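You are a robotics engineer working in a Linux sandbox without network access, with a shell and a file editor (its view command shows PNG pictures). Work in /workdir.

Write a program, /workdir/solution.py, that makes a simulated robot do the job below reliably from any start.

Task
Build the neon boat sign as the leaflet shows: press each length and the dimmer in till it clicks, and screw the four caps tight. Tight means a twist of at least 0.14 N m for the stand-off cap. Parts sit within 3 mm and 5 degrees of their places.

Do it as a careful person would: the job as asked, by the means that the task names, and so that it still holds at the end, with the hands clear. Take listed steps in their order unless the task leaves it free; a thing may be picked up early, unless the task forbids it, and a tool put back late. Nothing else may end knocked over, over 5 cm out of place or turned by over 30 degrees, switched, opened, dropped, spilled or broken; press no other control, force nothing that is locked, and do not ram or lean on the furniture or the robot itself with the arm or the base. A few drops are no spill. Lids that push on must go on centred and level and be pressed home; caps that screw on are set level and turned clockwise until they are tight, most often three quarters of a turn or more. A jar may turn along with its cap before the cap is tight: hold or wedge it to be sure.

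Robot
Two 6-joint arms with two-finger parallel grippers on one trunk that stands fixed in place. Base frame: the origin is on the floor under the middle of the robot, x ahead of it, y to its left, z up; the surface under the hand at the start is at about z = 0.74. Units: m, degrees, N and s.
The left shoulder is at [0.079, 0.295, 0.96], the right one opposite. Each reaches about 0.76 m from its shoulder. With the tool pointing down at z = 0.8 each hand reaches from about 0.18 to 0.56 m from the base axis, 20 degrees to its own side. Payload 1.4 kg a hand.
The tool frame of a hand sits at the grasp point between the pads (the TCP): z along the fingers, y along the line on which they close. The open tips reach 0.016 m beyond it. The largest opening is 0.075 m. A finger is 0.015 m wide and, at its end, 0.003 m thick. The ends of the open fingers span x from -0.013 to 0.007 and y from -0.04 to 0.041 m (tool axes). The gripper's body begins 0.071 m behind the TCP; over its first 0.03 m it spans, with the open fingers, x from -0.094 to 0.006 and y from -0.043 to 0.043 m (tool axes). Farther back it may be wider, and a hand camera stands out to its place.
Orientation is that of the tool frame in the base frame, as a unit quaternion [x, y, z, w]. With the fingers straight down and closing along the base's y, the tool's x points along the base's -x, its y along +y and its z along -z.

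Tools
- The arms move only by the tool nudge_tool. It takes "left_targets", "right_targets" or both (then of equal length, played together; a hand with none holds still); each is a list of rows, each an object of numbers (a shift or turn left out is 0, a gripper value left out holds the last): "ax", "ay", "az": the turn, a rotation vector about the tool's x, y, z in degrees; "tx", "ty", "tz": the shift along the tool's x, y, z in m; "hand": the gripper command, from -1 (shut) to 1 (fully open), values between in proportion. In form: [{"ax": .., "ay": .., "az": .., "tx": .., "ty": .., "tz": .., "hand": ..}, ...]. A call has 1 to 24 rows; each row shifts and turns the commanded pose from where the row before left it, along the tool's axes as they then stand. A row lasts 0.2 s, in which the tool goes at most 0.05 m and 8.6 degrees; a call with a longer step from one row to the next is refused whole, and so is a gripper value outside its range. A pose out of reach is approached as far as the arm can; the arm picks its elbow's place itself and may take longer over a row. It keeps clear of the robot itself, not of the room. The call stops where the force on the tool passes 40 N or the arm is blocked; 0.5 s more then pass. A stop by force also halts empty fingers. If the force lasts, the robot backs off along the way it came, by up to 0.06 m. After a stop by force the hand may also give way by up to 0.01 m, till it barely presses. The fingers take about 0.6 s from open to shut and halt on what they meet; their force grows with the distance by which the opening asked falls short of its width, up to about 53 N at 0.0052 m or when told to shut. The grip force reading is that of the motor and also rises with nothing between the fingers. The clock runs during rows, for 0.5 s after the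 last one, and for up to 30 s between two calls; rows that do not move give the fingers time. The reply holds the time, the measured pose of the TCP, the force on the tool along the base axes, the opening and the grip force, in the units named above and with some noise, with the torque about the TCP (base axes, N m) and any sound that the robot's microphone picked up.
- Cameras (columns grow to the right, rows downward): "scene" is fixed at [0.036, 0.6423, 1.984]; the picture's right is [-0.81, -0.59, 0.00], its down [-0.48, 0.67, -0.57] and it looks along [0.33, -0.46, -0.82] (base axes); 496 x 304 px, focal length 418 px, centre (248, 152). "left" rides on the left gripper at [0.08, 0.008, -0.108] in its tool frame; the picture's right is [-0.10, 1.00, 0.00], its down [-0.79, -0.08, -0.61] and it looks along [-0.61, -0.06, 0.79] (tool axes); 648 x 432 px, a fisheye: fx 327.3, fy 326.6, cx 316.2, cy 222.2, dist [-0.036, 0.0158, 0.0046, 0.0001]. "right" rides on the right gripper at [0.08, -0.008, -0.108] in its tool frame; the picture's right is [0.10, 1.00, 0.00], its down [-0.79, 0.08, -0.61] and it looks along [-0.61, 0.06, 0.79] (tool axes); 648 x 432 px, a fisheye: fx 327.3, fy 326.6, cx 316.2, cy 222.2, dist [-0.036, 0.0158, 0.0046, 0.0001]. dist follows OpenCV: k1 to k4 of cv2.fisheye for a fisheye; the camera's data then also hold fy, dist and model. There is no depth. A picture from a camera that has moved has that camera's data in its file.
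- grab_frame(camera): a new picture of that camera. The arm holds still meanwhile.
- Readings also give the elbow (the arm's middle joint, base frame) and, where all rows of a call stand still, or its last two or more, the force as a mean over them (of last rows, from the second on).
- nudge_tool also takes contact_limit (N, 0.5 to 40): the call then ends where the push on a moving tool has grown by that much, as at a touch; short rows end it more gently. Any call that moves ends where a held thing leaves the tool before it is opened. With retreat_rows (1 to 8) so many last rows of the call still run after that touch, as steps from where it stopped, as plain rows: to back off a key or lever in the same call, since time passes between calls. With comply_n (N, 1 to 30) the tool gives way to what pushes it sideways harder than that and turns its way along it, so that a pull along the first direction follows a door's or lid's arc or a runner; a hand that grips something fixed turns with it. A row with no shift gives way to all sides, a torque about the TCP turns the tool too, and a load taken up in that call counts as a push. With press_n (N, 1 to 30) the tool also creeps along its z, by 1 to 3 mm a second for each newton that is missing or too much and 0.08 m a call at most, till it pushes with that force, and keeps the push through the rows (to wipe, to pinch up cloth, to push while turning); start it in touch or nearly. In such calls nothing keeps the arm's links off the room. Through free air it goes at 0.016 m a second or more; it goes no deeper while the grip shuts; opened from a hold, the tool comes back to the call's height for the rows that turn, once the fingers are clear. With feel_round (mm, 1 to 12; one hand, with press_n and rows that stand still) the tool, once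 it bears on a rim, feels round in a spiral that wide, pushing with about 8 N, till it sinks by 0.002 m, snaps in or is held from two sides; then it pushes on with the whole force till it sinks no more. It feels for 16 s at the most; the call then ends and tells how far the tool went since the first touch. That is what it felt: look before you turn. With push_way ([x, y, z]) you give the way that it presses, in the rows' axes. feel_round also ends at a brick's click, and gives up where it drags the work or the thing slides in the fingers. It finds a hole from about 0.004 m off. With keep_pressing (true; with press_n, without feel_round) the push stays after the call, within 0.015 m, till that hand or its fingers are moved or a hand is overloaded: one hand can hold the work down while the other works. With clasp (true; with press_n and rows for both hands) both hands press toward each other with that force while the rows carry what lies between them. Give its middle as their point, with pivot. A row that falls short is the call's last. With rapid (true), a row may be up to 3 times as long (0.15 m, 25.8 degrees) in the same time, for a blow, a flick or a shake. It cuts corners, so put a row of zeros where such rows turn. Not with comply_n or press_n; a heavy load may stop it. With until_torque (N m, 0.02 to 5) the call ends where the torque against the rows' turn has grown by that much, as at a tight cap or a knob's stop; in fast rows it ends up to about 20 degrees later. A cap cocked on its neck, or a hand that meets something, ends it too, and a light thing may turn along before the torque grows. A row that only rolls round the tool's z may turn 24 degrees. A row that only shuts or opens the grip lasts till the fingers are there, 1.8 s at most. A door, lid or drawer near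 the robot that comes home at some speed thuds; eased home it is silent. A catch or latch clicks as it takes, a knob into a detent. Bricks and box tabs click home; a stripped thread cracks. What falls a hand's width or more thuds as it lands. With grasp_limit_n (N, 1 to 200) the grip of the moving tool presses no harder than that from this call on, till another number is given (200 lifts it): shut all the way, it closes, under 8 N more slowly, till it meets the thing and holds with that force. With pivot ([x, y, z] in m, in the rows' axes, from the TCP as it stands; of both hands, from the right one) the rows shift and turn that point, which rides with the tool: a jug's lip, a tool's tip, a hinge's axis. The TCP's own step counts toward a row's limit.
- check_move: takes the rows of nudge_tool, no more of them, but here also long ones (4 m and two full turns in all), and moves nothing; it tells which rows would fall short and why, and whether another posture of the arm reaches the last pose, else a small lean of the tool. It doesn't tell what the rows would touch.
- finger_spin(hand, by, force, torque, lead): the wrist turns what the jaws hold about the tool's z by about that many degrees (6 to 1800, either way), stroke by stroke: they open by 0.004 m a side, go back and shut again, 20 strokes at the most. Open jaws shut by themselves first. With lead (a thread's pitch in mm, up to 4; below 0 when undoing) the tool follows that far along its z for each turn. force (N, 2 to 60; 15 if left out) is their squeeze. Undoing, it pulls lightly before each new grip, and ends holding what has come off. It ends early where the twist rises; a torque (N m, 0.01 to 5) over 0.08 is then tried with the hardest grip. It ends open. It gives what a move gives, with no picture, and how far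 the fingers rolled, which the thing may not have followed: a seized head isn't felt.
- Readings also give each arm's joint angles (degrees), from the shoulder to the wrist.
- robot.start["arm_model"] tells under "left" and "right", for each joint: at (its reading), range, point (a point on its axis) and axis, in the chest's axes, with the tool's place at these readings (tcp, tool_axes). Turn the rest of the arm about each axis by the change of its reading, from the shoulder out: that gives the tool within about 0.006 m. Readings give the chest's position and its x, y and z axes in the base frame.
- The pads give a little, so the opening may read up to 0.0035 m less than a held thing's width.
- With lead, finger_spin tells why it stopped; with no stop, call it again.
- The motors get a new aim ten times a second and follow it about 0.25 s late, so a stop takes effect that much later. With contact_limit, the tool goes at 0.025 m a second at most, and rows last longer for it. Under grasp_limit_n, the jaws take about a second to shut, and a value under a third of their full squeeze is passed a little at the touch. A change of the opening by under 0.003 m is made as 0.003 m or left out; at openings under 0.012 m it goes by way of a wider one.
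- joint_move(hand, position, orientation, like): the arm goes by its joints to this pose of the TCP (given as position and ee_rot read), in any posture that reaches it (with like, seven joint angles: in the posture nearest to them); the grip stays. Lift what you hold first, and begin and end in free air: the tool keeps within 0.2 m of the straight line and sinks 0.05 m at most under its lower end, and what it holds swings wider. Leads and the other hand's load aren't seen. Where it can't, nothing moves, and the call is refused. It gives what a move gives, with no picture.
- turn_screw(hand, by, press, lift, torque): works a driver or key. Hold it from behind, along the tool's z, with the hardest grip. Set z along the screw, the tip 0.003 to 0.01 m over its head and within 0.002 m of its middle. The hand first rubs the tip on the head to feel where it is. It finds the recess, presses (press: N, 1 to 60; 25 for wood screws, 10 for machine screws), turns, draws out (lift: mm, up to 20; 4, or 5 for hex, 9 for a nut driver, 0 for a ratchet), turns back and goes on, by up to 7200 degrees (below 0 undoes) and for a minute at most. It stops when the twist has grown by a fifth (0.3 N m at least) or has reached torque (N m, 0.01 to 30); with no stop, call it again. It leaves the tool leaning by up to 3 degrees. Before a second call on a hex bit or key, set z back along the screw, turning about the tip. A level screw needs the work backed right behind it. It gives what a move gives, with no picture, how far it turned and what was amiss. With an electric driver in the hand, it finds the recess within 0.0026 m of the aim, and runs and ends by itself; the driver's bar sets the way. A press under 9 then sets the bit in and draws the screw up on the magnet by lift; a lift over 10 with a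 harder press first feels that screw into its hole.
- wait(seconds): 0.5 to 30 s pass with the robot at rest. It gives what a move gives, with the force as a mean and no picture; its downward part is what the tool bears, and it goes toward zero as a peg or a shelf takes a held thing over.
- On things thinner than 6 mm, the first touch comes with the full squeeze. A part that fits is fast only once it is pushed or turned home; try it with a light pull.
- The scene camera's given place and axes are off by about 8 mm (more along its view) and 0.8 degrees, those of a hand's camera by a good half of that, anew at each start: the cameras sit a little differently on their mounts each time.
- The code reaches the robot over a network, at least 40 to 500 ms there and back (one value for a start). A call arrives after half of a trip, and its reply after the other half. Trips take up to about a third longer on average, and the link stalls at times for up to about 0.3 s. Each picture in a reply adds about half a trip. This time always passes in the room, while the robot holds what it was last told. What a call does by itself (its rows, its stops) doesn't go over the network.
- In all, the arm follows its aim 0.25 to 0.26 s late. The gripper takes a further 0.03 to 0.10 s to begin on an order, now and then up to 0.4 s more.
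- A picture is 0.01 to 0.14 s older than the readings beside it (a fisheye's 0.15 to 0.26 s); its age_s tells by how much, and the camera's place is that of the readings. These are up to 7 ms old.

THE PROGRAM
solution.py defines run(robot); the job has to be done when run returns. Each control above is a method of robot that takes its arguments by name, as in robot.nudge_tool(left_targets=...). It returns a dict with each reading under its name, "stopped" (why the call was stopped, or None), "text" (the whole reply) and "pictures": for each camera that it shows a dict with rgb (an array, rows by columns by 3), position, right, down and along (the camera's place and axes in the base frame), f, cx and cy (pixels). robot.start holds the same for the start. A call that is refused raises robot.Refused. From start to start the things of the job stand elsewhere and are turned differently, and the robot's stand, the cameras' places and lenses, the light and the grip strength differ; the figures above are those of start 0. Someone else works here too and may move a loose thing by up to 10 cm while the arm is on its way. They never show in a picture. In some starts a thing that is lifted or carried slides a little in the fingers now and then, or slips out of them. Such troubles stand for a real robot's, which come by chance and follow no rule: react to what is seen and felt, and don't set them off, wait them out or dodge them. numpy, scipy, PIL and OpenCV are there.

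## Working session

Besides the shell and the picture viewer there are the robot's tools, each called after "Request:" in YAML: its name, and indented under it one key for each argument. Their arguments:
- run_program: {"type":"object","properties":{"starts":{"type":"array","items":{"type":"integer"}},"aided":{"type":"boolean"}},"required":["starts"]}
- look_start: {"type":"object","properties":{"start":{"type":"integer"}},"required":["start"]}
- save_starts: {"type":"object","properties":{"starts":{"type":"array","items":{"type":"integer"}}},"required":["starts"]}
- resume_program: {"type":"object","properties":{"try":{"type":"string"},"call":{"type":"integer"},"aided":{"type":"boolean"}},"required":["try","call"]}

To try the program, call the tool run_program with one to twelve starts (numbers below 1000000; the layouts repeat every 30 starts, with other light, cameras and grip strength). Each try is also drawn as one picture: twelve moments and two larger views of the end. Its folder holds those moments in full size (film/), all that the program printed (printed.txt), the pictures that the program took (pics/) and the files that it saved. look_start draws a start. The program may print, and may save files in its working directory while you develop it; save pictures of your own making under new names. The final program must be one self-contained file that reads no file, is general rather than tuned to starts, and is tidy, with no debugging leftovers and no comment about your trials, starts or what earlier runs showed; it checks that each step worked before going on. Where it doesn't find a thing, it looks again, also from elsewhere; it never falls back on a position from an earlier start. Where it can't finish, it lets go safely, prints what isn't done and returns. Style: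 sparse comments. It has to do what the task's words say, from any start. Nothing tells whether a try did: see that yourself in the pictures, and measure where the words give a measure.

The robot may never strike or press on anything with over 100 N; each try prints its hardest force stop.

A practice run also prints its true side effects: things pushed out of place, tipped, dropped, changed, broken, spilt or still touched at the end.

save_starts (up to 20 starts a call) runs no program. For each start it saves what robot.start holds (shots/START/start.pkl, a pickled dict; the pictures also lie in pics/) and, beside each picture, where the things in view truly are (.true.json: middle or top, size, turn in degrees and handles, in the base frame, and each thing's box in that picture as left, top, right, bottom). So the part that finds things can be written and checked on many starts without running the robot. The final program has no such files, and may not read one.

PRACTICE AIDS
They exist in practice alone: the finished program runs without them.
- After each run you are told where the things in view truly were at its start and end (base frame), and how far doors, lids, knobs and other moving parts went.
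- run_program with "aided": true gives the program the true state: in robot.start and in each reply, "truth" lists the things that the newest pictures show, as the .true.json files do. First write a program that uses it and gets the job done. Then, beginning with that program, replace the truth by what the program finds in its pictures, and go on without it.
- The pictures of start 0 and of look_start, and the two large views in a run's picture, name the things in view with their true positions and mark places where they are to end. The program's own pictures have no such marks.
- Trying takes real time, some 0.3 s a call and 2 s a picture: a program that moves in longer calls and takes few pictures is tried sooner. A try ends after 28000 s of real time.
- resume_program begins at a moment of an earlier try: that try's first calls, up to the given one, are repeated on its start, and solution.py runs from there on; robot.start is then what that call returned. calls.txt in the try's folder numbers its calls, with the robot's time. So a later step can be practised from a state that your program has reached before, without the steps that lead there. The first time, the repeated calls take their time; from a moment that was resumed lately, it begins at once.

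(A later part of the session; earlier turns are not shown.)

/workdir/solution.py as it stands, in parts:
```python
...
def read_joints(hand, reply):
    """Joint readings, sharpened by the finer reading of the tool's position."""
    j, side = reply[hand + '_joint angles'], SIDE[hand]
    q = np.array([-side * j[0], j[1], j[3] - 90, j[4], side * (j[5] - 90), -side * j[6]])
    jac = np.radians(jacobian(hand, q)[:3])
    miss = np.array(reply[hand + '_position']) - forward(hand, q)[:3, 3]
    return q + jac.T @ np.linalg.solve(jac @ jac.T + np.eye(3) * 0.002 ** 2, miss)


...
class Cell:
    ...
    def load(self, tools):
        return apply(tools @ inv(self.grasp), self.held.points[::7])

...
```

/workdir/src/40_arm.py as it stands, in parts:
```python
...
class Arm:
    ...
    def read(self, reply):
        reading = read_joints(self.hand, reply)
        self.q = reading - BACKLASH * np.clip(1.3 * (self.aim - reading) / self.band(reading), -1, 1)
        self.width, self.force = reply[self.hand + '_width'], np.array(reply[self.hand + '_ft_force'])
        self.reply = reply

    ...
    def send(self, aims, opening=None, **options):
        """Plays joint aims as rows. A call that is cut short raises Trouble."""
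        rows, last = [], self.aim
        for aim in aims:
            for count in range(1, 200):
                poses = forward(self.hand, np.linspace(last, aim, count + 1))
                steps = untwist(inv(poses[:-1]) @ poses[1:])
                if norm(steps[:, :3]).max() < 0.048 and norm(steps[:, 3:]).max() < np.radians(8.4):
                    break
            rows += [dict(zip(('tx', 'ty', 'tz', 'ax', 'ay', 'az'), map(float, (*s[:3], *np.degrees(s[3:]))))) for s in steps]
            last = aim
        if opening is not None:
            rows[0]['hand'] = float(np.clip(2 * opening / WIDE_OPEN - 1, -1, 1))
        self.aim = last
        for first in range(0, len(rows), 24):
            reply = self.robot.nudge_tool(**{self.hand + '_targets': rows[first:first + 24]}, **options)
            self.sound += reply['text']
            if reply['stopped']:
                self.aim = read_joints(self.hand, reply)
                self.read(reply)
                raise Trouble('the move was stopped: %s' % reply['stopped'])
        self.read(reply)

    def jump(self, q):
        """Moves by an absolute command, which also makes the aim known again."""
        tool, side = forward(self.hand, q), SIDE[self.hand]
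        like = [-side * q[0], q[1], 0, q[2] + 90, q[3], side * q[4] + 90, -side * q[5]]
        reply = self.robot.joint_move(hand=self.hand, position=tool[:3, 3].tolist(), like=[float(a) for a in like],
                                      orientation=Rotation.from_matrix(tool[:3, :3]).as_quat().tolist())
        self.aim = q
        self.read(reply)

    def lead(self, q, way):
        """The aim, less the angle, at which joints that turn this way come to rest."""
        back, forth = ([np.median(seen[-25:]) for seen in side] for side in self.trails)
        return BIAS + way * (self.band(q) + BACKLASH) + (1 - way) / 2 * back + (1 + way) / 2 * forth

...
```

```bash
cd /workdir; cat src/50_bench.py src/60_plan.py
```

```text
# ---------------------------------------------------------------- the bench: what lies where, and where there is room

ROBOT_FRONT = 0.15


def hand_points():
    """Points along a finger's edges, and points on the rest of the hand."""
    front, back = FINGER_RINGS[:3, 1], FINGER_RINGS[:3, 2]
    rails = [*FINGER_RINGS[:3].swapaxes(0, 1), (2 * front + back) / 3, (front + 2 * back) / 3]
    edges = np.concatenate([resample(rail[i:i + 2], step) for rail in rails for i, step in ((0, 0.003), (1, 0.007))])
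    body = [grid(np.linspace(-0.094, 0.008, 7), np.linspace(-0.045, 0.045, 6), (-0.071, -0.105)),
            grid(np.linspace(-0.052, 0.008, 4), (-0.04, 0.04), (-0.05,)),
            grid((-0.085, -0.005), (-0.04, 0.04), (-0.14, -0.2)),
            grid((0.03, 0.05), (-0.01, 0.01), (-0.11,))]
    return edges, np.concatenate(body)


FINGER_POINTS, BODY_POINTS = hand_points()
CAMERA_POINTS = grid((-0.015, 0.015), (-0.015, 0.015), (-0.026, 0.002))


def fingers(opening):
    return np.concatenate([finger(FINGER_POINTS, side, opening) for side in (1, -1)])


def fixtures(place):
    """Footprints, in the part's frame, of the clips, stops or stud at a place."""
    shape = place.shape
    if shape.name == 'cap':
        return [grid((-0.003, 0.003), (-0.003, 0.003), (0,))]
    line, along = shape.line, tangents(shape.line)
    spots = [(line[0] - 0.002 * along[0], along[0], 0.001, 0.004), (line[-1] + 0.002 * along[-1], along[-1], 0.001, 0.004)]
    for clip in place.clips:
        way = along[norm(line[:, :2] - clip).argmin()]
        spots += [(np.r_[clip, 0] + side * (shape.width / 2 + 0.0018) * np.cross(UP, way), way, 0.004, 0.0012) for side in (1, -1)]
    return [at + grid((-long, long), (-wide, wide)) @ np.array([way, np.cross(UP, way)]) for at, way, long, wide in spots]


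class Relief:
    """The heights of all that stands on the table, a millimetre to the cell."""

    def __init__(self, bench, without=None):
        self.fine = cv2.resize(bench.clutter(), None, fx=3, fy=3, interpolation=cv2.INTER_NEAREST)
        layers = [(BOARD_Z, apply(bench.board, grid(*np.outer(BOARD_HALF, (-1, 1)), (0,))))]
        solids = [(t.pose, t.shape) for t in bench.things if t is not without]
        for place in bench.places:
            seat = bench.board @ place.seat
            layers += [(BOARD_Z + CLIP_HEIGHT, apply(seat, outline)) for outline in fixtures(place)]
            solids += [(seat, place.shape)] * (place.state != 'empty')
        for frame, shape in solids:
            rings = apply(frame, shape.rings)
            layers += [(rings[..., 2].max(), np.concatenate(pair)) for pair in zip(rings, rings[1:])]
        for top, outline in sorted(layers, key=lambda layer: layer[0]):
            cv2.fillConvexPoly(self.fine, cv2.convexHull(self.cells(outline)), float(top))
        self.fine = cv2.dilate(self.fine, np.ones((3, 3), np.uint8))
        self.coarse = cv2.dilate(self.fine, np.ones((19, 19), np.uint8))

    def cells(self, points):
        cells = np.rint((points[..., :2] - (TABLE[:2, 3] - TABLE_HALF)) / MM + 1).astype(np.int32)
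        return np.clip(cells, 0, np.array(self.fine.shape[::-1], np.int32) - 1)

    def room_below(self, layer, points):
        cells = self.cells(points)
        return (points[..., 2] - layer[cells[..., 1], cells[..., 0]]).min(-1)

    def clearance(self, arm, tools, opening):
        """How far the hand could sink from each pose; negative where it would touch something."""
        body = apply(tools, np.r_[BODY_POINTS, apply(arm.mount, CAMERA_POINTS)])
        tips = apply(tools, fingers(opening))
        room = np.minimum(self.room_below(self.fine, tips), self.room_below(self.coarse, body) - 0.005)
        return np.where(np.any((body[..., 0] < ROBOT_FRONT) & (body[..., 2] < 0.92), -1), -1.0, room)


class Bench:
    def __init__(self, calibration):
        self.calibration, self.places, self.things = calibration, make_places(), []
        self.cells = apply(TABLE, plane_points(TABLE_HALF, CELL))
        self.bare, self.open, self.pale = (np.zeros(self.cells.shape[:2], bool) for _ in range(3))

    @property
    def board(self):
        return self.calibration.board

    def off_board(self, points):
        return (abs(apply(inv(self.board), points)[..., :2]) - BOARD_HALF).max(-1)

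    def near_things(self, radius, without=None):
        near = np.zeros(self.bare.shape, np.uint8)
        for thing in self.things:
            if thing is not without:
                line = np.rint((apply(inv(TABLE) @ thing.pose, thing.shape.line)[:, :2] + TABLE_HALF) / CELL).astype(np.int32)
                cv2.polylines(near, [np.r_[line, line[-1:]]], False, 1, int((2 * radius + thing.shape.width) / CELL))
        return near > 0

    def note(self, picture):
        """Takes in what a picture shows of the table and of the parts on it."""
        at, clear = top_view(picture, 0)
        bare, floor, pale = (sample(picture.mask(colour), at) * clear > 0.9 for colour in ('table', 'floor', 'grey'))
        self.bare, self.open, self.pale = self.bare | bare, self.open | bare | floor, self.pale | pale
        self.things = [t for t in self.things if not is_gone(picture, t)]
        for new in find_parts(picture, list({p.shape: 0 for p in self.places}), self.off_board(self.cells) < 0.003):
            same = [t for t in self.things if overlap(t, new)]
            if all(new.distance < t.distance + 0.03 for t in same):
                self.things = [t for t in self.things if t not in same] + [new]

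    def clutter(self):
        """Heights for what is neither table nor part: small things are low, large ones may be tall."""
        unknown = np.uint8(~self.open & ~self.near_things(0.02) & (self.off_board(self.cells) > 0.035))
        unknown &= cv2.dilate(np.uint8(self.pale & ~self.open), disc(10))
        large = cv2.dilate(cv2.morphologyEx(unknown, cv2.MORPH_OPEN, disc(8)), disc(8)) & unknown & (self.cells[..., 0] > 0.55)
        return np.float32(TABLE_Z + 0.02 * cv2.morphologyEx(unknown, cv2.MORPH_OPEN, disc(1)) + 0.25 * large)

    def elbow_room(self, thing):
        """For each cell, the distance to anything but bare table."""
        free = (self.bare | self.near_things(0.006)) & ~self.near_things(0.003, thing) & (self.off_board(self.cells) > 0)
        return cv2.distanceTransform(cv2.morphologyEx(np.uint8(free), cv2.MORPH_CLOSE, disc(1)), cv2.DIST_L2, 3) * CELL


def is_gone(picture, thing):
    at = picture.pixels(thing.pose, thing.shape.line[None] + 0.008 * UP)
    near = norm(thing.pose[:3, 3] - picture.camera[:3, 3]) < max(thing.distance + 0.05, 0.3)
    return near and (sample(cv2.erode(picture.mask('table'), disc(4)) * picture.clear, at) > 0.9).mean() > 0.4


def overlap(a, b):
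    return norm(apply(a.pose, a.shape.line)[:, None] - apply(b.pose, b.shape.line)).min() < 0.011
# ---------------------------------------------------------------- planning grasps

PITCHES = (-30, -15, 0, 12, 24, 33, 41, 47, 52)
PAD = np.array([(x, 0, z) for x, z in grid(np.arange(-20, 6.5, 0.5), np.arange(0, 16.1, 0.5)) if x > -4.5 - 0.9 * (16 - z)]) * MM
GAP = 0.0045  # between an open finger and the part
HOVER = 0.04
FLIP_ROLL = 58


class Grasps:
    """Tool poses in a part's frame, with the opening that they need and a cost."""

    def __init__(self, shape, rolls=(0,), skews=(0,)):
        if len(shape.line) == 1:
            sites, headings, skews = np.zeros((1, 3)), np.zeros(1), np.arange(0, 180, 12)
        else:
            line = resample(shape.line, 0.002)
            picks = np.unique(np.linspace(2, len(line) - 3, min(len(line) - 4, 25)).round().astype(int))
            sites, headings = line[picks], np.degrees(np.arctan2(*tangents(line)[picks, 1::-1].T))
        tips = (0.003, 0.0105) if shape.name == 'dimmer' else (0.003,)
        site, about, pitch, roll, skew, tip = grid(range(len(sites)), (0, 180), PITCHES, rolls, skews, tips).T
        site, slant = site.astype(int), np.sin(np.radians(abs(roll)))
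        rolled = turn(2, headings[site] + skew) @ turn(0, roll) @ turn(2, about)
        skew = skew * (len(shape.line) > 1)
        self.opening = (shape.width + 0.011 * np.sin(np.radians(abs(skew)))) / np.cos(np.radians(skew)) + 2 * GAP
        tip = np.maximum(tip, 0.0012 + ((self.opening - shape.width) / 2 + 0.0027) * slant)
        middles = {}
        for angle in PITCHES:
            pad = PAD @ (turn(1, -angle) @ DOWN).T
            middles[angle] = pad[pad[:, 2] < pad[:, 2].min() + 0.0065, 0].mean(), pad[:, 2].min()
        ahead, lowest = np.array([middles[angle] for angle in pitch]).T
        rise = (tip + shape.width / 2 * slant - 0.007) / np.cos(np.radians(roll)) - lowest
        position = sites[site] + 0.007 * UP + (rolled @ np.c_[-ahead, 0 * rise, rise][..., None])[..., 0]
        self.tools = pose(rolled @ turn(1, -pitch) @ DOWN, position)
        self.sites = sites[site]
        off_centre = norm(self.sites - shape.line.mean(0))
        self.cost = (((pitch - 5) / 38) ** 2 + 2 * (pitch > 50) + (skew / 14) ** 2 + (off_centre / 0.06) ** 2
                     + grip_flaws(shape, self.sites))
        self.rolls = roll


def grip_flaws(shape, sites):
    """Costs for gripping in a tight bend or at the very end."""
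    if len(shape.line) == 1:
        return 0
    line = resample(shape.line, 0.002)
    near = norm(sites[:, None] - line) < 0.008
    along = tangents(line)
    bend = np.array([angle_between(along[n][0], along[n][-1]) for n in near])
    return (bend / 40) ** 2 + 0.25 * (8 - near.sum(1)).clip(0) ** 1.5


grasps_for = functools.cache(Grasps)


def strain(arm, tools, lift=HOVER):
    """A cost for joints near their limits, at the poses or above them; infinite out of reach."""
    cost = 0
    for q in (arm.sagged_joints(tools), arm.sagged_joints(shifted(tools, lift * UP))):
        margin = np.nan_to_num(np.minimum(q - LOW, HIGH - q), nan=-1)
        near = np.sum((1 - margin / (12, 12, 22, 12, 12, 12)).clip(0) ** 2, -1)
        cost = np.maximum(cost, np.where(margin.min(-1) > 3, 4 * near + (q[..., 5] / 130) ** 2, np.inf))
    return cost


def clearances(relief, arm, tools, openings, wanted):
    """The hand's clearance at the wanted poses, each with its opening."""
    room = np.full(wanted.shape, -1.0)
    openings = np.broadcast_to(openings, wanted.shape)
    for opening in np.unique(openings[wanted]):
        chosen = wanted & (openings == opening)
        room[chosen] = relief.clearance(arm, tools[chosen], opening)
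    return room


def rate_picks(relief, arm, thing, grasps):
    tools = thing.pose @ grasps.tools
    cost = grasps.cost + strain(arm, tools)
    return np.where(clearances(relief, arm, tools, grasps.opening, np.isfinite(cost)) > 0.0005, cost, np.inf)


def rate_seats(bench, relief, arm, place, holds):
    """For tool poses in the part's frame: the cost of seating it, the part's pose there, and how far short of home it stays."""
    shape = place.shape
    turns = np.arange(0, 360, 12) if shape.name == 'cap' else shape.turns
    yaw, lean = grid(turns, (0, -5, 5, -10, 10, -15, 15) if shape.on_side else (0,)).T
    seats = bench.board @ place.seat @ pose(turn(2, yaw) @ turn(0, lean), np.outer(0.006 * np.sin(np.radians(abs(lean))), UP))
    tools = seats @ holds[:, None]
    cost = strain(arm, tools) + 0.8 * (lean != 0) + (lean / 9) ** 2
    room = np.minimum(*(clearances(relief, arm, tools, shape.width + gap, np.isfinite(cost)) for gap in (0, 0.006)))
    short = (0.0008 - room).clip(0)
    cost = np.where(short < 0.0075, cost + 1.5 * (short > 0), np.inf)
    best = cost.argmin(1)
    rows = np.arange(len(holds))
    return cost[rows, best], seats[best], short[rows, best]


def lever(place, sites):
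    """How far a grip lies from the line between the clips."""
    if not len(place.clips):
        return 0
    return norm(sites[:, None, :2] - np.linspace(place.clips[0], place.clips[-1], 7)[2:-2]).min(1)


def diverse(cost, grasps, count):
    """Indices of cheap grasps that differ from one another."""
    chosen, cost = [], cost.copy()
    while len(chosen) < count and np.isfinite(cost.min()):
        chosen.append(cost.argmin())
        alike = np.einsum('ij,nij->n', grasps.tools[chosen[-1], :3, :3], grasps.tools[:, :3, :3]) > 2.9
        cost[alike] += 1.5
        cost[chosen[-1]] = np.inf
    return chosen


def resting_pose(shape, hold, flip):
    """The part's pose for setting it down, from the frame in which it is then to rest."""
    rest = np.eye(4)
    if flip:
        down = (inv(shape.to_upright) @ hold)[:3, 2]
        lean = np.degrees(np.arctan2(down[1], -down[2]))
        rest = pose(turn(0, np.sign(lean) * FLIP_ROLL - lean)) @ inv(shape.to_upright)
    points = np.r_[apply(rest, shape.points), apply(rest @ hold, fingers(shape.width + 0.003))]
    return shifted(rest, -points[:, 2].min() * UP)


class Move:
    """One pick and one put: onto the board where there is no spot, else onto that spot of the table."""

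    def __init__(self, cost, arm, thing, grasps, index, spot=None, flip=False):
        self.cost, self.arm, self.thing, self.spot, self.flip = cost, arm, thing, spot, flip
        self.hold, self.opening = grasps.tools[index], grasps.opening[index]


class Planner:
    """Plans the next move that brings a loose part to its place."""

    def __init__(self, bench, arms, thing, place):
        self.bench, self.arms, self.thing, self.place = bench, arms, thing, place
        self.relief = Relief(bench)
        self.final = grasps_for(place.shape)
        self.seat_costs = {arm: self.seating(arm) for arm in arms}

    def seating(self, arm):
        if self.place.shape.name == 'cap':
            tilts, index = np.unique(self.final.tools[:, 2, 2].round(4), return_inverse=True)
            firsts = [np.flatnonzero(index == i)[0] for i in range(len(tilts))]
            return rate_seats(self.bench, self.relief, arm, self.place, self.final.tools[firsts])[0][index]
        cost = rate_seats(self.bench, self.relief, arm, self.place, self.final.tools)[0]
        return cost + (lever(self.place, self.final.sites) / 0.025) ** 2

    def best(self):
        direct = self.direct()
        floor = min((self.final.cost + cost).min() for cost in self.seat_costs.values())
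        if direct and direct.cost < floor + 3.5:
            return direct
        hop = self.hop(True)
        return min((m for m in (direct, hop) if m), key=lambda m: m.cost, default=None) or self.hop(False)

    def direct(self):
        moves = []
        for arm in self.arms if self.thing.shape is self.place.shape else ():
            cost = rate_picks(self.relief, arm, self.thing, self.final) + self.seat_costs[arm]
            moves += [Move(cost.min(), arm, self.thing, self.final, cost.argmin())] * bool(np.isfinite(cost.min()))
        return min(moves, key=lambda m: m.cost, default=None)

    def spots(self):
        """Poses on the table with room around the part, and a cost for those with little."""
        room, shape = self.bench.elbow_room(self.thing), self.place.shape
        cells = np.argwhere(room[::8, ::8] > 0.02)[:, ::-1] * 8
        yaws = [0] if shape.name == 'cap' else np.arange(0, 360, 30)
        at, yaw = np.repeat(cells * CELL - TABLE_HALF, len(yaws), 0), np.tile(yaws, len(cells))
        local = flat_pose(*at.T, 0, yaw)
        line = np.rint((apply(local, shape.line)[..., :2] + TABLE_HALF) / CELL).astype(int)
        least = room[line[..., 1].clip(0, room.shape[0] - 1), line[..., 0].clip(0, room.shape[1] - 1)].min(1) - shape.width / 2
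        keep = (least > 0.016) & (local[:, 0, 3] + TABLE[0, 3] < 0.68)
        return TABLE @ local[keep], (0.05 - least[keep]).clip(0) ** 2 * 1200

    def hop(self, last):
        """A move on the table: the last one before seating, or else one toward a handier spot."""
        shape, (spots, crowded) = self.thing.shape, self.spots()
        lying = shape is not self.place.shape
        finals = [(arm, i) for arm in self.arms for i in diverse(self.final.cost + self.seat_costs[arm], self.final, 4)]
        if not finals or not len(spots):
            return None
        if last:
            after = np.array([self.final.cost[i] + self.seat_costs[arm][i] + strain(arm, spots @ self.final.tools[i])
                              for arm, i in finals])
        else:
            root = arm_root(min(finals, key=lambda f: self.seat_costs[f[0]][f[1]])[0].hand)
            after = (abs(norm(spots[:, :2, 3] - root[:2]) - 0.36)[None] / 0.05) ** 1.5
        worth = after.min(0) + crowded + 2 * norm(spots[:, :2, 3] - self.thing.pose[:2, 3])
        order = np.argsort(worth)[:np.isfinite(worth).sum()]
        spots, worth, follow = spots[order], worth[order], after.argmin(0)[order]
        emptied = Relief(self.bench, self.thing)
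        kinds = [(True, (14, 7), (0,))] * lying + [(False, (0, -10, 10, -20, 20), (0, -16, 16, -30, 30))] * (not (lying and last))
        for flip, rolls, skews in kinds:
            grasps, options = grasps_for(shape, rolls, skews), []
            for arm in self.arms:
                picks = rate_picks(self.relief, arm, self.thing, grasps) + ((grasps.rolls - rolls[0]) / 9) ** 2
                for index in diverse(picks, grasps, 4):
                    hold = resting_pose(shape, grasps.tools[index], flip) @ grasps.tools[index]
                    cost = picks[index] + worth + strain(arm, spots @ hold)
                    options += [(cost[s], arm, index, hold, s) for s in np.argsort(cost)[:150] if np.isfinite(cost[s])]
            for cost, arm, index, hold, s in sorted(options, key=lambda o: o[0]):
                checks = [(arm, hold)] + [(a, self.final.tools[i]) for a, i in finals[follow[s]:follow[s] + last]]
                if all(emptied.clearance(a, shifted(spots[s] @ h, (1 + 5 * abs(h[2, 1])) * MM * UP), shape.width + 0.01) > 0
                       for a, h in checks):
                    return Move(cost + 2.5, arm, self.thing, grasps, index, spots[s], flip)
        return None
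```

```bash
cd /workdir; cat src/70_hands.py src/80_work.py; for f in dev/harness.py dev/an.py dev/x6.py dev/x5.py dev/x4.py dev/plantest.py dev/truth.py dev/build.py tmp/a.py; do echo "#### $f"; cat $f; done
```

```text
# ---------------------------------------------------------------- getting about and looking

HOME = np.array([0.0, 5, 5, 75, 0, 0])
GAZE = unit(np.array([0, -0.2, 1]))  # toward the free part of a hand's picture
VIEW_ANGLES = grid(np.arange(-90, 91, 15), np.arange(-30, 46, 7.5), np.arange(-24, 25, 12))


class Cell:
    """Both arms at the bench."""

    def __init__(self, robot):
        self.robot, self.arms = robot, {hand: Arm(robot, hand) for hand in SIDE}
        self.calibration = Calibration(self.arms)
        self.bench = Bench(self.calibration)
        self.held, self.grasp = None, None

    def load(self, tools):
        return apply(tools @ inv(self.grasp), self.held.points[::7])

    def route(self, arm, goal):
        """A joint path that keeps the hand and its load off the things on the table."""
        def room(q):
            tools = arm.tool_at(q)
            below = relief.clearance(arm, tools, arm.width)
            return np.minimum(below, relief.room_below(relief.fine, self.load(tools))) if self.held else below

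        relief = Relief(self.bench)
        ends = np.array([arm.q, goal])
        first, last = np.minimum(room(ends) - 0.004, 0.03)
        for drawn in sorted(grid(*[(0, 0.2, 0.5, 1)] * 2), key=sum):
            path = np.r_[ends[:1], ends + drawn[:, None] * (HOME - ends) * (0, 1, 1, 1, 1, 0), ends[1:]]
            legs = [room(np.linspace(a, b, int(abs(b - a).max() / 2) + 2)).min() for a, b in zip(path, path[1:])]
            if legs[0] > first and legs[1] > min(max(first, last) + 0.03 * drawn.any(), 0.03) and legs[2] > last:
                break
        return [b for a, b in zip(path, path[1:]) if abs(b - a).max() > 0.01] or [goal]

    def park(self, arm):
        goal = HOME + (60 * SIDE[arm.hand], 0, 0, 0, 0, 0)
        if abs(arm.q - goal).max() > 5:
            arm.glide(self.route(arm, goal))

    def travel(self, arm, tool, opening=None):
        for other in self.arms.values():
            if other is not arm:
                self.park(other)
        goal = arm.joints(tool)
        if np.isnan(goal).any():
            raise Trouble('a pose is out of reach')
        arm.glide(self.route(arm, goal), opening)

    def view(self, arm, point, distance, wish=(0, -10, 0), room=0.04):
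        """Takes a picture of a point, with the tool's heading, pitch and roll near those wished for."""
        point = np.array(point, float)
        away = point - arm_root(arm.hand)
        heading, pitch, roll = VIEW_ANGLES.T
        rot = turn(2, np.degrees(np.arctan2(away[1], away[0])) + heading) @ turn(1, -pitch) @ turn(0, roll) @ DOWN @ arm.mount[:3, :3]
        tools = pose(rot, point - distance * rot @ GAZE) @ inv(arm.mount)
        cost = strain(arm, tools, 0) + norm((VIEW_ANGLES - wish) / (45, 20, 20)) ** 2
        cost[clearances(Relief(self.bench), arm, tools, WIDE_OPEN, np.isfinite(cost)) < room] = np.inf
        if not np.isfinite(cost.min()):
            return None
        self.travel(arm, tools[cost.argmin()], WIDE_OPEN)
        return arm.look()

    def nearest_arm(self, point):
        return self.arms['left' if point[1] > 0 else 'right']

    def survey(self):
        """Looks over the table, and calibrates each camera on its fingers and each arm on the board."""
        pictures = []
        for arm in self.arms.values():
            arm.jump(arm.q)
        for arm in self.arms.values():
            side = SIDE[arm.hand]
            spots = ((0.36, 0.55), (0.6, 0.55), (0.6, 0.27), (0.33, 0.25), (0.3, 0), (0.47, 0))
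            own = [p for p in (self.view(arm, (x, side * y, TABLE_Z), 0.37) for x, y in spots) if p]
            self.find_mount(arm, own)
            self.calibrate(arm, own)
            pictures += own
        for picture in pictures:
            picture.place(self.arms[picture.hand].tool_at(picture.q))
            self.bench.note(picture)

    def find_mount(self, arm, pictures):
        for count in (4, 2, 1):
            greenest = sorted(pictures, key=lambda p: -p.mask('table')[200:340].mean())[:count]
            mount = fit_mount(arm.hand, greenest)
            if mount is not None:
                arm.mount = mount
                for picture in pictures:
                    picture.set_mount(mount)
                    picture.place(picture.tool)
                return
        raise Trouble('the %s camera does not show the fingers' % arm.hand)

    def add_board_view(self, picture):
        """Finds the board near where it is expected, or else anywhere."""
        picture.place(self.arms[picture.hand].tool_at(picture.q))
        fit = self.calibration.views and find_board_near(picture, self.bench.places, [self.bench.board])
        fit = fit or search_board(picture, self.bench.places)
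        if fit:
            self.calibration.add(picture, fit)
        return bool(fit)

    def calibrate(self, arm, pictures):
        side = SIDE[arm.hand]
        if not sum(self.add_board_view(p) for p in pictures[:-4:-1]):
            for x, y, heading in grid((0.45, 0.38, 0.52), (-0.05, -0.18, 0.08), (0, 40)):
                picture = self.view(arm, (x, y, TABLE_Z), 0.34, (side * heading, -10, 0))
                if picture and self.add_board_view(picture):
                    break
            else:
                raise Trouble('the board is nowhere to be seen')
        wishes = (((0, 0), (-50, 0, 0)), ((0.05, 0.05), (0, 25, 20)), ((0.03, -0.07), (0, 20, -20)),
                  ((-0.06, -0.04), (50, -10, 0)), ((-0.05, 0.07), (0, -15, 0)), ((0.02, 0.08), (70, 5, 0)))
        for (x, y), wish in wishes:
            picture = self.view(arm, self.bench.board[:3, 3] + (x, side * y, 0), 0.22, wish)
            if picture:
                self.add_board_view(picture)
# ---------------------------------------------------------------- picking and placing

GRIP_FORCE = 45


def backed(tool, distance):
    """The pose raised along the plane of the pads."""
    closing = tool[:3, 1]
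    return shifted(tool, distance * unit(UP - closing * closing[2]))


class Worker(Cell):
    def spot_again(self, thing, picture):
        """Brings a part's pose up to date; tells whether it is as planned for."""
        shape, fit = fit_resting([picture], thing.shape, thing.pose, (16, 10, 6, 4, 3))
        if fit.share < 0.8 or not is_whole(picture, shape, fit.pose):
            return False
        same = shape is thing.shape and abs(untwist(inv(thing.pose) @ fit.pose)[5]) < 0.15
        thing.shape, thing.pose, thing.distance = shape, fit.pose, norm(fit.pose[:3, 3] - picture.camera[:3, 3])
        return same

    def take(self, move):
        arm, thing = move.arm, move.thing
        overlooks = thing.pose @ move.hold @ pose(None, np.outer((0.09, 0.07, 0.05), -UP))
        overlooks = np.r_[overlooks, backed(thing.pose @ move.hold, HOVER)[None]]
        self.travel(arm, overlooks[np.isfinite(strain(arm, overlooks, 0)).argmax()], WIDE_OPEN)
        above = arm.look()
        if not self.spot_again(thing, above):
            raise Trouble('the %s is not as it was seen' % thing.shape.name)
        tool = thing.pose @ move.hold
        arm.glide(arm.joints(np.array([backed(tool, 0.035)])), move.opening)
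        arm.slide(backed(tool, 0.003))
        fit = fit_shape([above, arm.look()], thing.shape, thing.pose, (0.004, 0.004, 0.002, 0.3, 0.3, 3), (6, 4, 3))
        thing.pose = fit.pose
        arm.settle(thing.pose @ move.hold, 0.001, 0.0007, 2, 3)
        grasp = inv(thing.pose) @ arm.tool
        arm.grip(0, grasp_limit_n=GRIP_FORCE)
        self.bench.things.remove(thing)
        self.held, self.grasp = thing.shape, grasp
        arm.glide(arm.joints(np.array([shifted(arm.tool, HOVER * UP)])))
        self.check_hold(arm, arm.look())

    def check_hold(self, arm, picture):
        """Finds how the part sits in the fingers, and how much it is squashed."""
        def attempt(scale, reaches):
            shape = self.held.squashed(self.grasp, scale)
            return fit_shape([picture], shape, arm.tool @ inv(self.grasp), (0.002, 0.002, 0.002, 3, 3, 3), reaches), shape

        likely = min((arm.width + 0.0003) / self.held.width, 1)
        self.grasp = inv(attempt(likely, (14, 10, 6, 4))[0].pose) @ arm.tool
        scales = {1, *np.minimum(likely + np.arange(-0.06, 0.07, 0.02), 1)}
        fit, shape = min((attempt(scale, (5, 3, 3)) for scale in scales), key=lambda a: a[0].misfit)
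        self.grasp = inv(fit.pose) @ arm.tool
        return fit, shape
#### dev/harness.py
import pickle,os,time,traceback,re
np.set_printoptions(precision=2,suppress=True,linewidth=200)
LOG=open('log.txt','w');SHOTS=[];CALLS=[]
S6=np.array([1000,1000,1000,57.3,57.3,57.3])
def log(*a): print(*a,file=LOG,flush=True)
class Spy:
    def __init__(s,robot,count=0): s._r=robot;s.start=robot.start;s.Refused=robot.Refused;s.count=count;s.truth=robot.start.get('truth');s.time=robot.start.get('time_s',0)
    def __getattr__(s,name):
        f=getattr(s._r,name)
        def call(**k):
            try: r=f(**k)
            except s.Refused as e: log('  REFUSED',name,str(e)[:300]);raise
            s.count+=1;s.time=r.get('time_s',s.time)
            if r.get('pictures'): s.truth=r.get('truth')
            CALLS.append((s.count,name,k,{a:b for a,b in r.items() if a not in('pictures','truth')}))
            extra=[l for l in r['text'].splitlines() if not re.match(r'(time_s|left_|right_|chest|right joints|left joints)',l)]
            if extra and name!='grab_frame': log('  #%d %s: %s'%(s.count,name,' | '.join(extra)[:400]))
            return r
        return call
_look=Arm.look
def look(arm):
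    p=_look(arm);p.number=len(SHOTS)
    SHOTS.append(dict(call=arm.robot.count,hand=arm.hand,q=p.q,tool=p.tool,mount=p.mount,gain=arm.gain,width=arm.width,truth=arm.robot.truth,force=arm.force));return p
Arm.look=look
class _P(pickle.Pickler):
    def persistent_id(s,o):
        if isinstance(o,Spy): return 'robot'
        if isinstance(o,type) and globals().get(o.__name__) is o and o.__module__==Arm.__module__: return 'class '+o.__name__
def checkpoint(w,tag,*more):
    with open('ck_%s.pkl'%tag,'wb') as f: _P(f).dump((w.robot.count,w,more))
    log('checkpoint',tag,'call',w.robot.count,'t',w.robot.time)
def restore(robot,path):
    spy=Spy(robot) if robot else None
    class U(pickle.Unpickler):
        def persistent_load(s,i): return spy if i=='robot' else globals()[i[6:]]
    count,w,more=U(open(path,'rb')).load()
    if spy: spy.count=count
    return (w,*more)
def true_of(robot,name):
    t=robot.truth;t=t['things'] if isinstance(t,dict) else t or []
    return [(x['centre'],x['yaw'],x.get('tilt')) for x in t if name in x['name']]
def guarded(f):
    def run(robot):
        try: f(robot)
        except Exception: s=traceback.format_exc();log(s);print(s[-600:])
        finally: pickle.dump((SHOTS,CALLS),open('calls.pkl','wb'))
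    return run
#### dev/an.py
exec(open('/workdir/dev/load.py').read())
import os
_src=open('/workdir/dev/harness.py').read().replace("open('log.txt','w')","sys.stdout");exec(_src)
def load_run(d):
    shots,calls=pickle.load(open(f'/workdir/runs/{d}/calls.pkl','rb'))
    files=sorted(glob.glob(f'/workdir/runs/{d}/pics/*.png'),key=lambda f:int(os.path.basename(f).split('_')[0]))
    files=[f for f in files if not os.path.basename(f).startswith('000')][-len(shots):]
    for s,f in zip(shots,files): s['file']=f
    return shots,calls
def pic(s):
    j=json.load(open(s['file'][:-3]+'json'));j['rgb']=cv2.imread(s['file'])[...,::-1].copy()
    p=Picture(j,s['gain'],s['mount'],s['width']);p.q,p.hand=s['q'],s['hand'];p.place(s['tool']);p.raw=j['rgb'][...,::-1].copy();return p
def sheet(ims,cols,out='/workdir/tmp/m.png'):
    ims=list(ims);ims+=[ims[0]*0]*(-len(ims)%cols)
    cv2.imwrite(out,np.vstack([np.hstack(ims[i:i+cols]) for i in range(0,len(ims),cols)]))
def crop(p,solids=(),box=(190,450,32,312),sc=1.3,text=''):
    im=cv2.resize(p.raw,None,fx=sc,fy=sc,interpolation=cv2.INTER_CUBIC)
    for i,(f,s) in enumerate(solids): draw(p,f,s,im,[(255,0,255),(0,255,255),(0,0,255)][i%3],sc)
    x0,x1,y0,y1=(int(v*sc) for v in box);im=im[y0:y1,x0:x1][::-1,::-1].copy()
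    cv2.putText(im,text,(4,14),0,.5,(0,255,255),1);return im
#### dev/x6.py
@guarded
def run(robot):
    robot=Spy(robot);w=Worker(robot);arm=w.arms['right'];rng=np.random.default_rng(1);D=[]
    for a in w.arms.values(): a.jump(a.q)
    w.park(w.arms['left'])
    for k in range(24):
        while True:
            r=rng.uniform(.3,.58);az=rng.uniform(-30,30);pitch=np.clip((r-.42)*260,0,45)+rng.uniform(-5,10)
            tool=pose(turn(2,az+rng.uniform(-40,40)*(r<.45))@turn(1,-pitch)@DOWN,[.06+r*np.cos(np.radians(az)),-.3+r*np.sin(np.radians(az)),.82])
            if np.isfinite(strain(arm,tool[None]))[0]: break
        def rec(tag,t): D.append((tag,k%2,pose(turn(2,az))[:3,:3].T@arm.miss(t)[:3]*1000,arm.miss(t)[3:]*57.3,arm.aim-arm.q,robot.time))
        arm.glide([arm.joints(shifted(tool,.035*UP))]);rec('glide',shifted(tool,.035*UP))
        t=shifted(tool,.012*UP);arm.ease(t);rec('ease',t)
        arm.ease(t,shake=bool(k%2));rec('fix',t)
        arm.ease(tool,shake=bool(k%2));rec('down',tool)
        arm.ease(tool,shake=bool(k%2));rec('fix2',tool)
    pickle.dump(D,open('D.pkl','wb'));log([[round(float(np.median(x)),2) for x in s] for s in arm.trails])
#### dev/x5.py
@guarded
def run(robot):
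    w,move,place=restore(robot,'/workdir/runs/008_start0/ck_grasp.pkl');robot=w.robot;arm=move.arm
    arm.aim=read_joints('right',robot.start);arm.read(robot.start);arm.jump(arm.q);w.bench.things.remove(move.thing)
    tool=shifted(w.bench.board@place.seat@pose(turn(2,180))@move.hold,.002*UP)
    t2=shifted(w.bench.board@place.seat@move.hold,.002*UP)
    if angle_between(t2[:3,0],arm.tool[:3,0])<90: tool=t2
    def show(tag,t): log(tag,'t',robot.time,'off',-arm.miss(t)*S6,'F',arm.force,'lead',arm.aim-arm.q,'w',arm.width,'tau',(jacobian(arm.hand,arm.q).T@np.r_[arm.force,arm.reply[arm.hand+'_moment']]))
    arm.glide(arm.joints(np.array([shifted(tool,.02*UP)])),.025);arm.ease(tool);arm.settle(tool,LOOSE);arm.grip(0);show('grip',tool)
    for h in (3,8,13): arm.ease(shifted(tool,h*MM*UP));show('pull',tool)
    arm.look();log(true_of(robot,'wave')[:1]);arm.ease(tool);arm.grip(.025);arm.ease(shifted(tool,.03*UP));arm.grip(0)
    for (x,y),pitch,slant in (((.60,-.07),41,0),((.60,-.07),41,15),((.5,-.13),15,0)):
        site=np.array([x,y,BOARD_Z]);az=np.degrees(np.arctan2(y+.3,x-.06));rot=turn(2,az)@turn(1,-pitch)@DOWN
        touch=pose(rot,site-rot@np.array([-4.5,0,16])*MM)
        w.travel(arm,shifted(touch,.03*UP));arm.ease(shifted(touch,.008*UP));arm.ease(shifted(touch,-.002*UP));show('touch',touch);base=arm.aim.copy()
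        way=turn(2,az)@turn(1,-slant)@-UP;arm.look();log(true_of(robot,'board'))
        for F in (10,16,20,24,28,32,36):
            tau=jacobian(arm.hand,arm.q,site)[:3].T@(F*way)
            try: arm.send([base+tau/STIFFNESS]*2)
            except Trouble as e: show('stop',touch);break
            show('F%d'%F,touch);log('   cmd gap',norm(forward('right',arm.aim)[:3,3]-forward('right',arm.q)[:3,3]))
        else: arm.send([base]*2)
        arm.jump(arm.joints(shifted(touch,.03*UP)));arm.look();log(true_of(robot,'board'))
#### dev/x4.py
@guarded
def run(robot):
    w,move,place=restore(robot,'/workdir/runs/008_start%s/ck_grasp.pkl'%START);robot=w.robot;arm,thing=move.arm,move.thing
    if START==5: arm.grip(.0105)
    else: arm.grip(0,grasp_limit_n=200)
    log('width',arm.width,arm.reply[arm.hand+'_grip_force'])
    w.bench.things.remove(thing);w.held,w.grasp=thing.shape,inv(thing.pose)@arm.tool
    arm.glide(arm.joints(np.array([shifted(arm.tool, HOVER * UP)])));f,sh=w.check_hold(arm,arm.look())
    log('width',arm.width,f.count,f.misfit,untwist(inv(move.hold)@w.grasp)*S6,true_of(robot,'wave'))
    _,seat,short=rate_seats(w.bench,Relief(w.bench),arm,place,w.grasp[None]);seat=inv(w.bench.board)@seat[0]
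    board=w.bench.board
    def show(tag):
        log(tag,'t',robot.time,'part',untwist(inv(board@seat)@arm.tool@inv(w.grasp))*S6,'F',arm.force,'lead',arm.aim-arm.q,'w',arm.width)
    for h in (.035,.014):
        tool=shifted(board@seat@w.grasp,h*UP)
        if h>.02: w.travel(arm,tool)
        else: arm.ease(tool)
        show('at');p=arm.look();f,sh=w.check_hold(arm,p)
        fit=fit_board(p,w.bench.places,board,(.004,.004,.003,1,1,1),(8,5,3,3),[(f.pose,sh)])
        log('hover',h,f.count,f.misfit,'grasp',untwist(inv(move.hold)@w.grasp)*S6,'board',fit.count,fit.share,untwist(inv(board@seat)@fit.pose@seat)*S6,true_of(robot,'wave'))
        board=fit.pose
    tool=board@seat@w.grasp;show('pre')
    for k in range(3):
        arm.settle(shifted(tool,.013*UP),tries=1);show('settle')
    arm.ease(shifted(tool,.002*UP));show('down');arm.look();log(true_of(robot,'wave'))
    arm.grip(.02);show('open');arm.look();log(true_of(robot,'wave'))
    arm.ease(shifted(arm.tool,.025*UP));arm.grip(0);p=arm.look();log(true_of(robot,'wave'))
    for clip in place.clips:
        site=apply(board@place.seat,np.r_[clip,.021]);rot=arm.tool[:3,:3]
        tip=np.array([1 if abs(rot[2,0])<.1 else -4.5 if rot[2,0]>0 else 6.4,0,16])*MM;touch=pose(rot,site-rot@tip)
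        def show(tag): log(tag,'t',robot.time,'tip',-arm.miss(touch)*S6,'F',arm.force,'lead',arm.aim-arm.q,'K',(jacobian(arm.hand,arm.q).T@np.r_[arm.force,arm.reply[arm.hand+'_moment']]))
        arm.ease(shifted(touch,.008*UP));show('over');arm.settle(shifted(touch,.008*UP));show('over')
        arm.ease(shifted(touch,-.002*UP));show('touch');base=arm.aim.copy();arm.look()
        for F in (5,10,14,18,22,26):
            tau=jacobian(arm.hand,arm.q,site)[:3].T@(-F*UP)
            try: arm.send([base+tau/STIFFNESS]*3)
            except Trouble as e: log(e);break
            show('F%d'%F)
        arm.send([base]*2);show('relax');arm.ease(shifted(touch,.012*UP));arm.look();log(true_of(robot,'wave'))
    arm.glide(arm.joints(np.array([shifted(arm.tool, .06 * UP)])));arm.look()
#### dev/plantest.py
exec(open('/workdir/dev/load.py').read());exec(open('/workdir/dev/truth.py').read())
class R: pass
def setup(s,seed=0):
    r=R();r.start=pickle.load(open(f'/workdir/shots/{s}/start.pkl','rb'))
    arms={h:Arm(r,h) for h in SIDE};cal=Calibration(arms);th=things(s);b=[t for t in th if 'board' in t['name']][0]
    cal.board=flat_pose(*b['centre'][:2],BOARD_Z,b['yaw']);bench=Bench(cal);rng=np.random.default_rng(s+seed)
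    sh={p.shape.name:p.shape for p in bench.places}
    for t in th:
        n=t['name'].replace('neon ','')
        if n not in sh: continue
        k=sh[n];yaw=t['yaw']+(90 if n in('mast','dimmer') else 0)
        if t['tilt']>45: k=k.on_side;yaw+=180*rng.integers(2)
        mid=(k.points.max(0)+k.points.min(0))/2*[1,1,0]
        bench.things.append(Thing(k,flat_pose(*t['centre'][:2],TABLE_Z,yaw)@pose(None,-mid),.3))
    c=bench.cells;near=min(apply(t.pose,t.shape.points)[:,0].min() for t in bench.things)-.015
    near=min(near,apply(cal.board,grid((-.18,.18),(-.135,.135),(0,)))[:,0].min()-.02)
    leaf=(c[...,0]>b['centre'][0]+.24)&(abs(c[...,1]-b['centre'][1]-.03)<.17)&~bench.near_things(.03)
    bench.bare=(c[...,0]>near)&(abs(c[...,1]-b['centre'][1])<.62)&~leaf;bench.open=~leaf;bench.pale=leaf
    while sum(t.shape.name=='cap' for t in bench.things)<4:
        p=np.array([rng.uniform(near+.03,.72),rng.uniform(-.65,-.1),TABLE_Z])
        if norm(p[:2]-[.06,-.3])<.69 and bench.off_board(p)>.03 and min(norm(apply(t.pose,t.shape.line)-p).min() for t in bench.things)>.04 and not(p[0]>b['centre'][0]+.2 and abs(p[1]-b['centre'][1]-.03)<.2):
            bench.things.append(Thing(sh['cap'],pose(None,p),.3))
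    return bench,list(arms.values())
if __name__=='__main__':
  for s in map(int,sys.argv[1:]):
    bench,arms=setup(s);out=[];t0=time.time();n=0
    for place in bench.places:
        th=[t for t in bench.things if t.shape.upright is place.shape]
        th=min(th,key=lambda t:norm(t.pose[:3,3]-(bench.board@place.seat)[:3,3]));o=''
        for k in range(5):
            pl=Planner(bench,arms,th,place);m=pl.best();n+=1
            if m is None: o+='NONE' if any(np.isfinite(c).any() for c in pl.seat_costs.values()) else 'NOSEAT';break
            h=m.arm.hand[0]
            if m.spot is None:
                c,seat,short=rate_seats(bench,pl.relief,m.arm,place,m.hold[None]);lean=angle_between(seat[0,:3,2],UP)
                o+='%s%.0f'%(h,m.cost)+('s'*int(short[0]>0))+('/%.0f'%lean if lean>1 else '');break
            o+=h+('F' if m.flip else 'M')+('%.0f'%m.cost if m.cost>9 else '')+'>';th.pose=m.spot
            if m.flip: th.shape=th.shape.upright
        else: o+='LOOP'
        bench.things.remove(th);place.state='seated';out.append(place.shape.name[:4]+':'+o)
    print(s,n,'%.0fs'%(time.time()-t0),' '.join(out),flush=True)
#### dev/truth.py
import json,numpy as np
def things(s):
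    out={}
    for c in ('scene','left','right'):
        for t in json.load(open(f'/workdir/shots/{s}/pics/000_{c}.true.json'))['things']:
            out[(t['name'],tuple(t['centre']))]=t
    return list(out.values())
#### dev/build.py
import sys,glob
s='\n\n'.join(open(f).read().rstrip()+'\n' for f in sorted(glob.glob('/workdir/src/*.py')))
for f in sys.argv[1:]: s+='\n\n'+open(f).read()
open('/workdir/solution.py','w').write(s);compile(s,'s','exec');print(len(s.splitlines()),'lines')
#### tmp/a.py
import pickle,numpy as np
np.set_printoptions(precision=2,suppress=True,linewidth=200)
for s in (0,2):
    D=pickle.load(open(f'runs/013_start{s}/D.pkl','rb'));print('start',s,open(f'runs/013_start{s}/log.txt').read()[-200:])
    for tag in ('glide','ease','fix','down','fix2'):
      for sh in (0,1):
        E=np.array([np.r_[d[2],d[3]] for d in D[20:] if d[0]==tag and d[1]==sh]);print(tag,sh,'mean',E.mean(0)[:3],'rms',np.sqrt((E**2).mean(0)),'max',abs(E).max(0)[:3])
```

```bash
cd /workdir; python3 - <<'E'
s=open('src/40_arm.py').read()
s=s.replace("back, forth = ([np.median(seen[-25:]) for seen in side] for side in self.trails)","back, forth = np.array([[np.median(seen[-25:]) for seen in side] for side in self.trails])")
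open('src/40_arm.py','w').write(s)
s=open('dev/harness.py').read()
s=s.replace("(time_s|left_|right_|chest|right joints|left joints)","(time_s|left_|right_|chest|right joints|left joints|stops so far)")
open('dev/harness.py','w').write(s)
E
cat dev/load.py; tail -5 runs/013_start0/log.txt; ls runs | tail -30
cat > dev/mock.py <<'E'
# crude stand-in for the robot: play-operator joints, no pictures
import pickle,sys,numpy as np
class Mock:
    class Refused(Exception): pass
    def __init__(s,G,start=0):
        s.G=G;s.start=pickle.load(open(f'/workdir/shots/{start}/start.pkl','rb'));s.t=0
        s.q={h:G['read_joints'](h,s.start) for h in('left','right')};s.aim={h:v.copy() for h,v in s.q.items()};s.w={h:.075 for h in s.q}
    def reply(s):
        r=dict(time_s=s.t,stopped=None,text='',pictures={})
        for h,q in s.q.items():
            side=s.G['SIDE'][h];r[h+'_joint angles']=[-side*q[0],q[1],0,q[2]+90,q[3],side*q[4]+90,-side*q[5]]
            r[h+'_position']=s.G['forward'](h,q)[:3,3];r[h+'_width']=s.w[h];r[h+'_ft_force']=[0,0,0];r[h+'_moment']=[0,0,0];r[h+'_grip_force']=0
        return r
    def go(s,h,aim):
        s.aim[h]=aim;b=np.array([.35,1.5,1.2,1.1,1,.8]);s.q[h]=np.clip(s.q[h],aim-b,aim+b)
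    def nudge_tool(s,**k):
        for h in s.q:
            for r in k.get(h+'_targets',[]):
                m=s.G['forward'](h,s.aim[h])@s.G['twist'](np.r_[[r.get(a,0) for a in('tx','ty','tz')],np.radians([r.get(a,0) for a in('ax','ay','az')])])
                s.go(h,s.G['inverse'](h,m));s.t+=.2
                if 'hand' in r: s.w[h]=.0375*(r['hand']+1)
        s.t+=.8;return s.reply()
    def joint_move(s,hand,position,orientation,like=None):
        s.go(hand,s.G['inverse'](hand,s.G['pose'](s.G['Rotation'].from_quat(orientation).as_matrix(),position)));s.t+=2;return s.reply()
    def grab_frame(s,camera): r=s.reply();r['pictures']=s.start['pictures'];return r
if __name__=='__main__':
    import os;os.chdir('/workdir/tmp');G={'__name__':'sol'};exec(compile(open('/workdir/solution.py').read(),'solution.py','exec'),G);m=Mock(G);G['run'](m);print('t',m.t)
E
python3 dev/build.py dev/harness.py dev/x6.py; python3 dev/mock.py; tail -3 tmp/log.txt
```

```text
import glob,pickle,time,sys,json
for _f in sorted(glob.glob('/workdir/src/*.py')):
    exec(compile(open(_f).read(),_f,'exec'))
np.set_printoptions(precision=3,suppress=True,linewidth=200)
def draw(picture,frame,shape,im,col=(255,0,255),sc=1):
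    pts,_,_=shape.outline(apply(inv(frame),picture.camera[:3,3]))
    for u in picture.pixels(frame,pts): cv2.circle(im,tuple(int(round(c*16)) for c in (u+.5)*sc-.5),12,col,-1,cv2.LINE_AA,4)
  File "solution.py", line 789, in lead
    return BIAS + way * (self.band(q) + BACKLASH) + (1 - way) / 2 * back + (1 + way) / 2 * forth
                                                    ~~~~~~~~~~~~~~^~~~~~
TypeError: can't multiply sequence by non-int of type 'float'

002_start1
004_start0
005_start0
005_start2
005_start9
006_start0
006_start17
006_start19
006_start22
006_start3
006_start4
006_start6
006_start8
007_start0
007_start2
008_start0
008_start2
009_start0
009_start2
010_start0
011_start0
012_start0
013_start0
013_start2
1493 lines
t 290.3999999999955
[[0.0, 0.32, -0.15, 0.22, -0.01, -0.0], [-0.0, -0.07, 0.05, 0.18, -0.03, 0.0]]
```

Request:
run_program:
  starts: [0,2]
  aided: true

```text
start 0: the program ran to its end; ended at 301 s after 123 calls; force stops 0; side effects: none; picture: runs/014_start0/film.png
truly, at the start (base frame, m): sign backboard middle [0.495, -0.05, 0.758], turned -90.0 degrees; neon wave middle [0.399, -0.376, 0.748], turned -92.0 degrees; neon wave middle [0.662, -0.372, 0.748], turned 89.0 degrees; neon hull middle [0.308, 0.091, 0.748], turned -84.0 degrees; neon deck line middle [0.458, 0.213, 0.746], turned -102.0 degrees; neon mast middle [0.41, 0.268, 0.748], turned 5.0 degrees; neon pennant middle [0.743, 0.376, 0.746], turned 158.0 degrees; neon mainsail middle [0.554, 0.204, 0.748], turned -88.0 degrees; neon jib middle [0.534, 0.327, 0.748], turned -88.0 degrees; neon sun middle [0.605, -0.577, 0.748], turned 45.0 degrees; neon horizon middle [0.397, -0.584, 0.746], turned 77.0 degrees; long neon gleam middle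 [0.649, 0.191, 0.746], turned 115.0 degrees; short neon gleam middle [0.553, 0.428, 0.746], turned 7.0 degrees; neon gull middle [0.455, -0.283, 0.748], turned -98.0 degrees; neon gull middle [0.517, -0.362, 0.748], turned 102.0 degrees; dimmer middle [0.337, 0.258, 0.75], turned 63.0 degrees
truly, at the end (base frame, m): sign backboard middle [0.495, -0.05, 0.758], turned -90.0 degrees; neon wave middle [0.399, -0.376, 0.748], turned -92.0 degrees; neon wave middle [0.662, -0.372, 0.748], turned 89.0 degrees; neon hull middle [0.308, 0.091, 0.748], turned -84.0 degrees; neon deck line middle [0.458, 0.213, 0.746], turned -102.0 degrees; neon mast middle [0.41, 0.268, 0.748], turned 5.0 degrees; neon pennant middle [0.743, 0.376, 0.746], turned 158.0 degrees; neon mainsail middle [0.554, 0.204, 0.748], turned -88.0 degrees; neon jib middle [0.534, 0.327, 0.748], turned -88.0 degrees; neon sun middle [0.605, -0.577, 0.748], turned 45.0 degrees; neon horizon middle [0.397, -0.584, 0.746], turned 77.0 degrees; long neon gleam middle [0.649, 0.191, 0.746], turned 115.0 degrees; short neon gleam middle [0.553, 0.428, 0.746], turned 7.0 degrees; neon gull middle [0.455, -0.283, 0.748], turned -98.0 degrees; neon gull middle [0.517, -0.362, 0.748], turned 102.0 degrees; dimmer middle [0.337, 0.258, 0.75], turned 63.0 degrees

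start 2: the program ran to its end; ended at 280 s after 123 calls; force stops 0; side effects: none; picture: runs/014_start2/film.png
truly, at the start (base frame, m): sign backboard middle [0.394, -0.061, 0.758], turned -97.0 degrees; neon wave middle [0.265, -0.332, 0.748], turned -85.0 degrees; neon wave middle [0.303, -0.433, 0.748], turned -6.0 degrees; neon hull middle [0.223, 0.265, 0.748], turned -121.0 degrees; neon deck line middle [0.619, 0.309, 0.746], turned 92.0 degrees; neon mast middle [0.319, 0.245, 0.748], turned 5.0 degrees; neon pennant middle [0.345, 0.435, 0.746], turned 99.0 degrees; neon mainsail middle [0.416, 0.206, 0.748], turned -82.0 degrees; neon jib middle [0.427, 0.309, 0.748], turned -97.0 degrees; neon sun middle [0.506, -0.613, 0.748], turned -46.0 degrees; neon horizon middle [0.384, -0.354, 0.746], turned 26.0 degrees; long neon gleam middle [0.513, 0.312, 0.746], turned -78.0 degrees; short neon gleam middle [0.501, 0.416, 0.746], turned 54.0 degrees; neon gull middle [0.385, -0.543, 0.748], turned 1.0 degrees; neon gull middle [0.306, -0.55, 0.748], turned -57.0 degrees; dimmer middle [0.27, 0.451, 0.75], turned -162.0 degrees
truly, at the end (base frame, m): sign backboard middle [0.394, -0.061, 0.758], turned -97.0 degrees; neon wave middle [0.265, -0.332, 0.748], turned -85.0 degrees; neon wave middle [0.303, -0.433, 0.748], turned -6.0 degrees; neon hull middle [0.223, 0.265, 0.748], turned -121.0 degrees; neon deck line middle [0.619, 0.309, 0.746], turned 92.0 degrees; neon mast middle [0.319, 0.245, 0.748], turned 5.0 degrees; neon pennant middle [0.345, 0.435, 0.746], turned 99.0 degrees; neon mainsail middle [0.416, 0.206, 0.748], turned -82.0 degrees; neon jib middle [0.427, 0.309, 0.748], turned -97.0 degrees; neon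 sun middle [0.506, -0.613, 0.748], turned -46.0 degrees; neon horizon middle [0.384, -0.354, 0.746], turned 26.0 degrees; long neon gleam middle [0.513, 0.312, 0.746], turned -78.0 degrees; short neon gleam middle [0.501, 0.416, 0.746], turned 54.0 degrees; neon gull middle [0.385, -0.543, 0.748], turned 1.0 degrees; neon gull middle [0.306, -0.55, 0.748], turned -57.0 degrees; dimmer middle [0.27, 0.451, 0.75], turned -162.0 degrees
```

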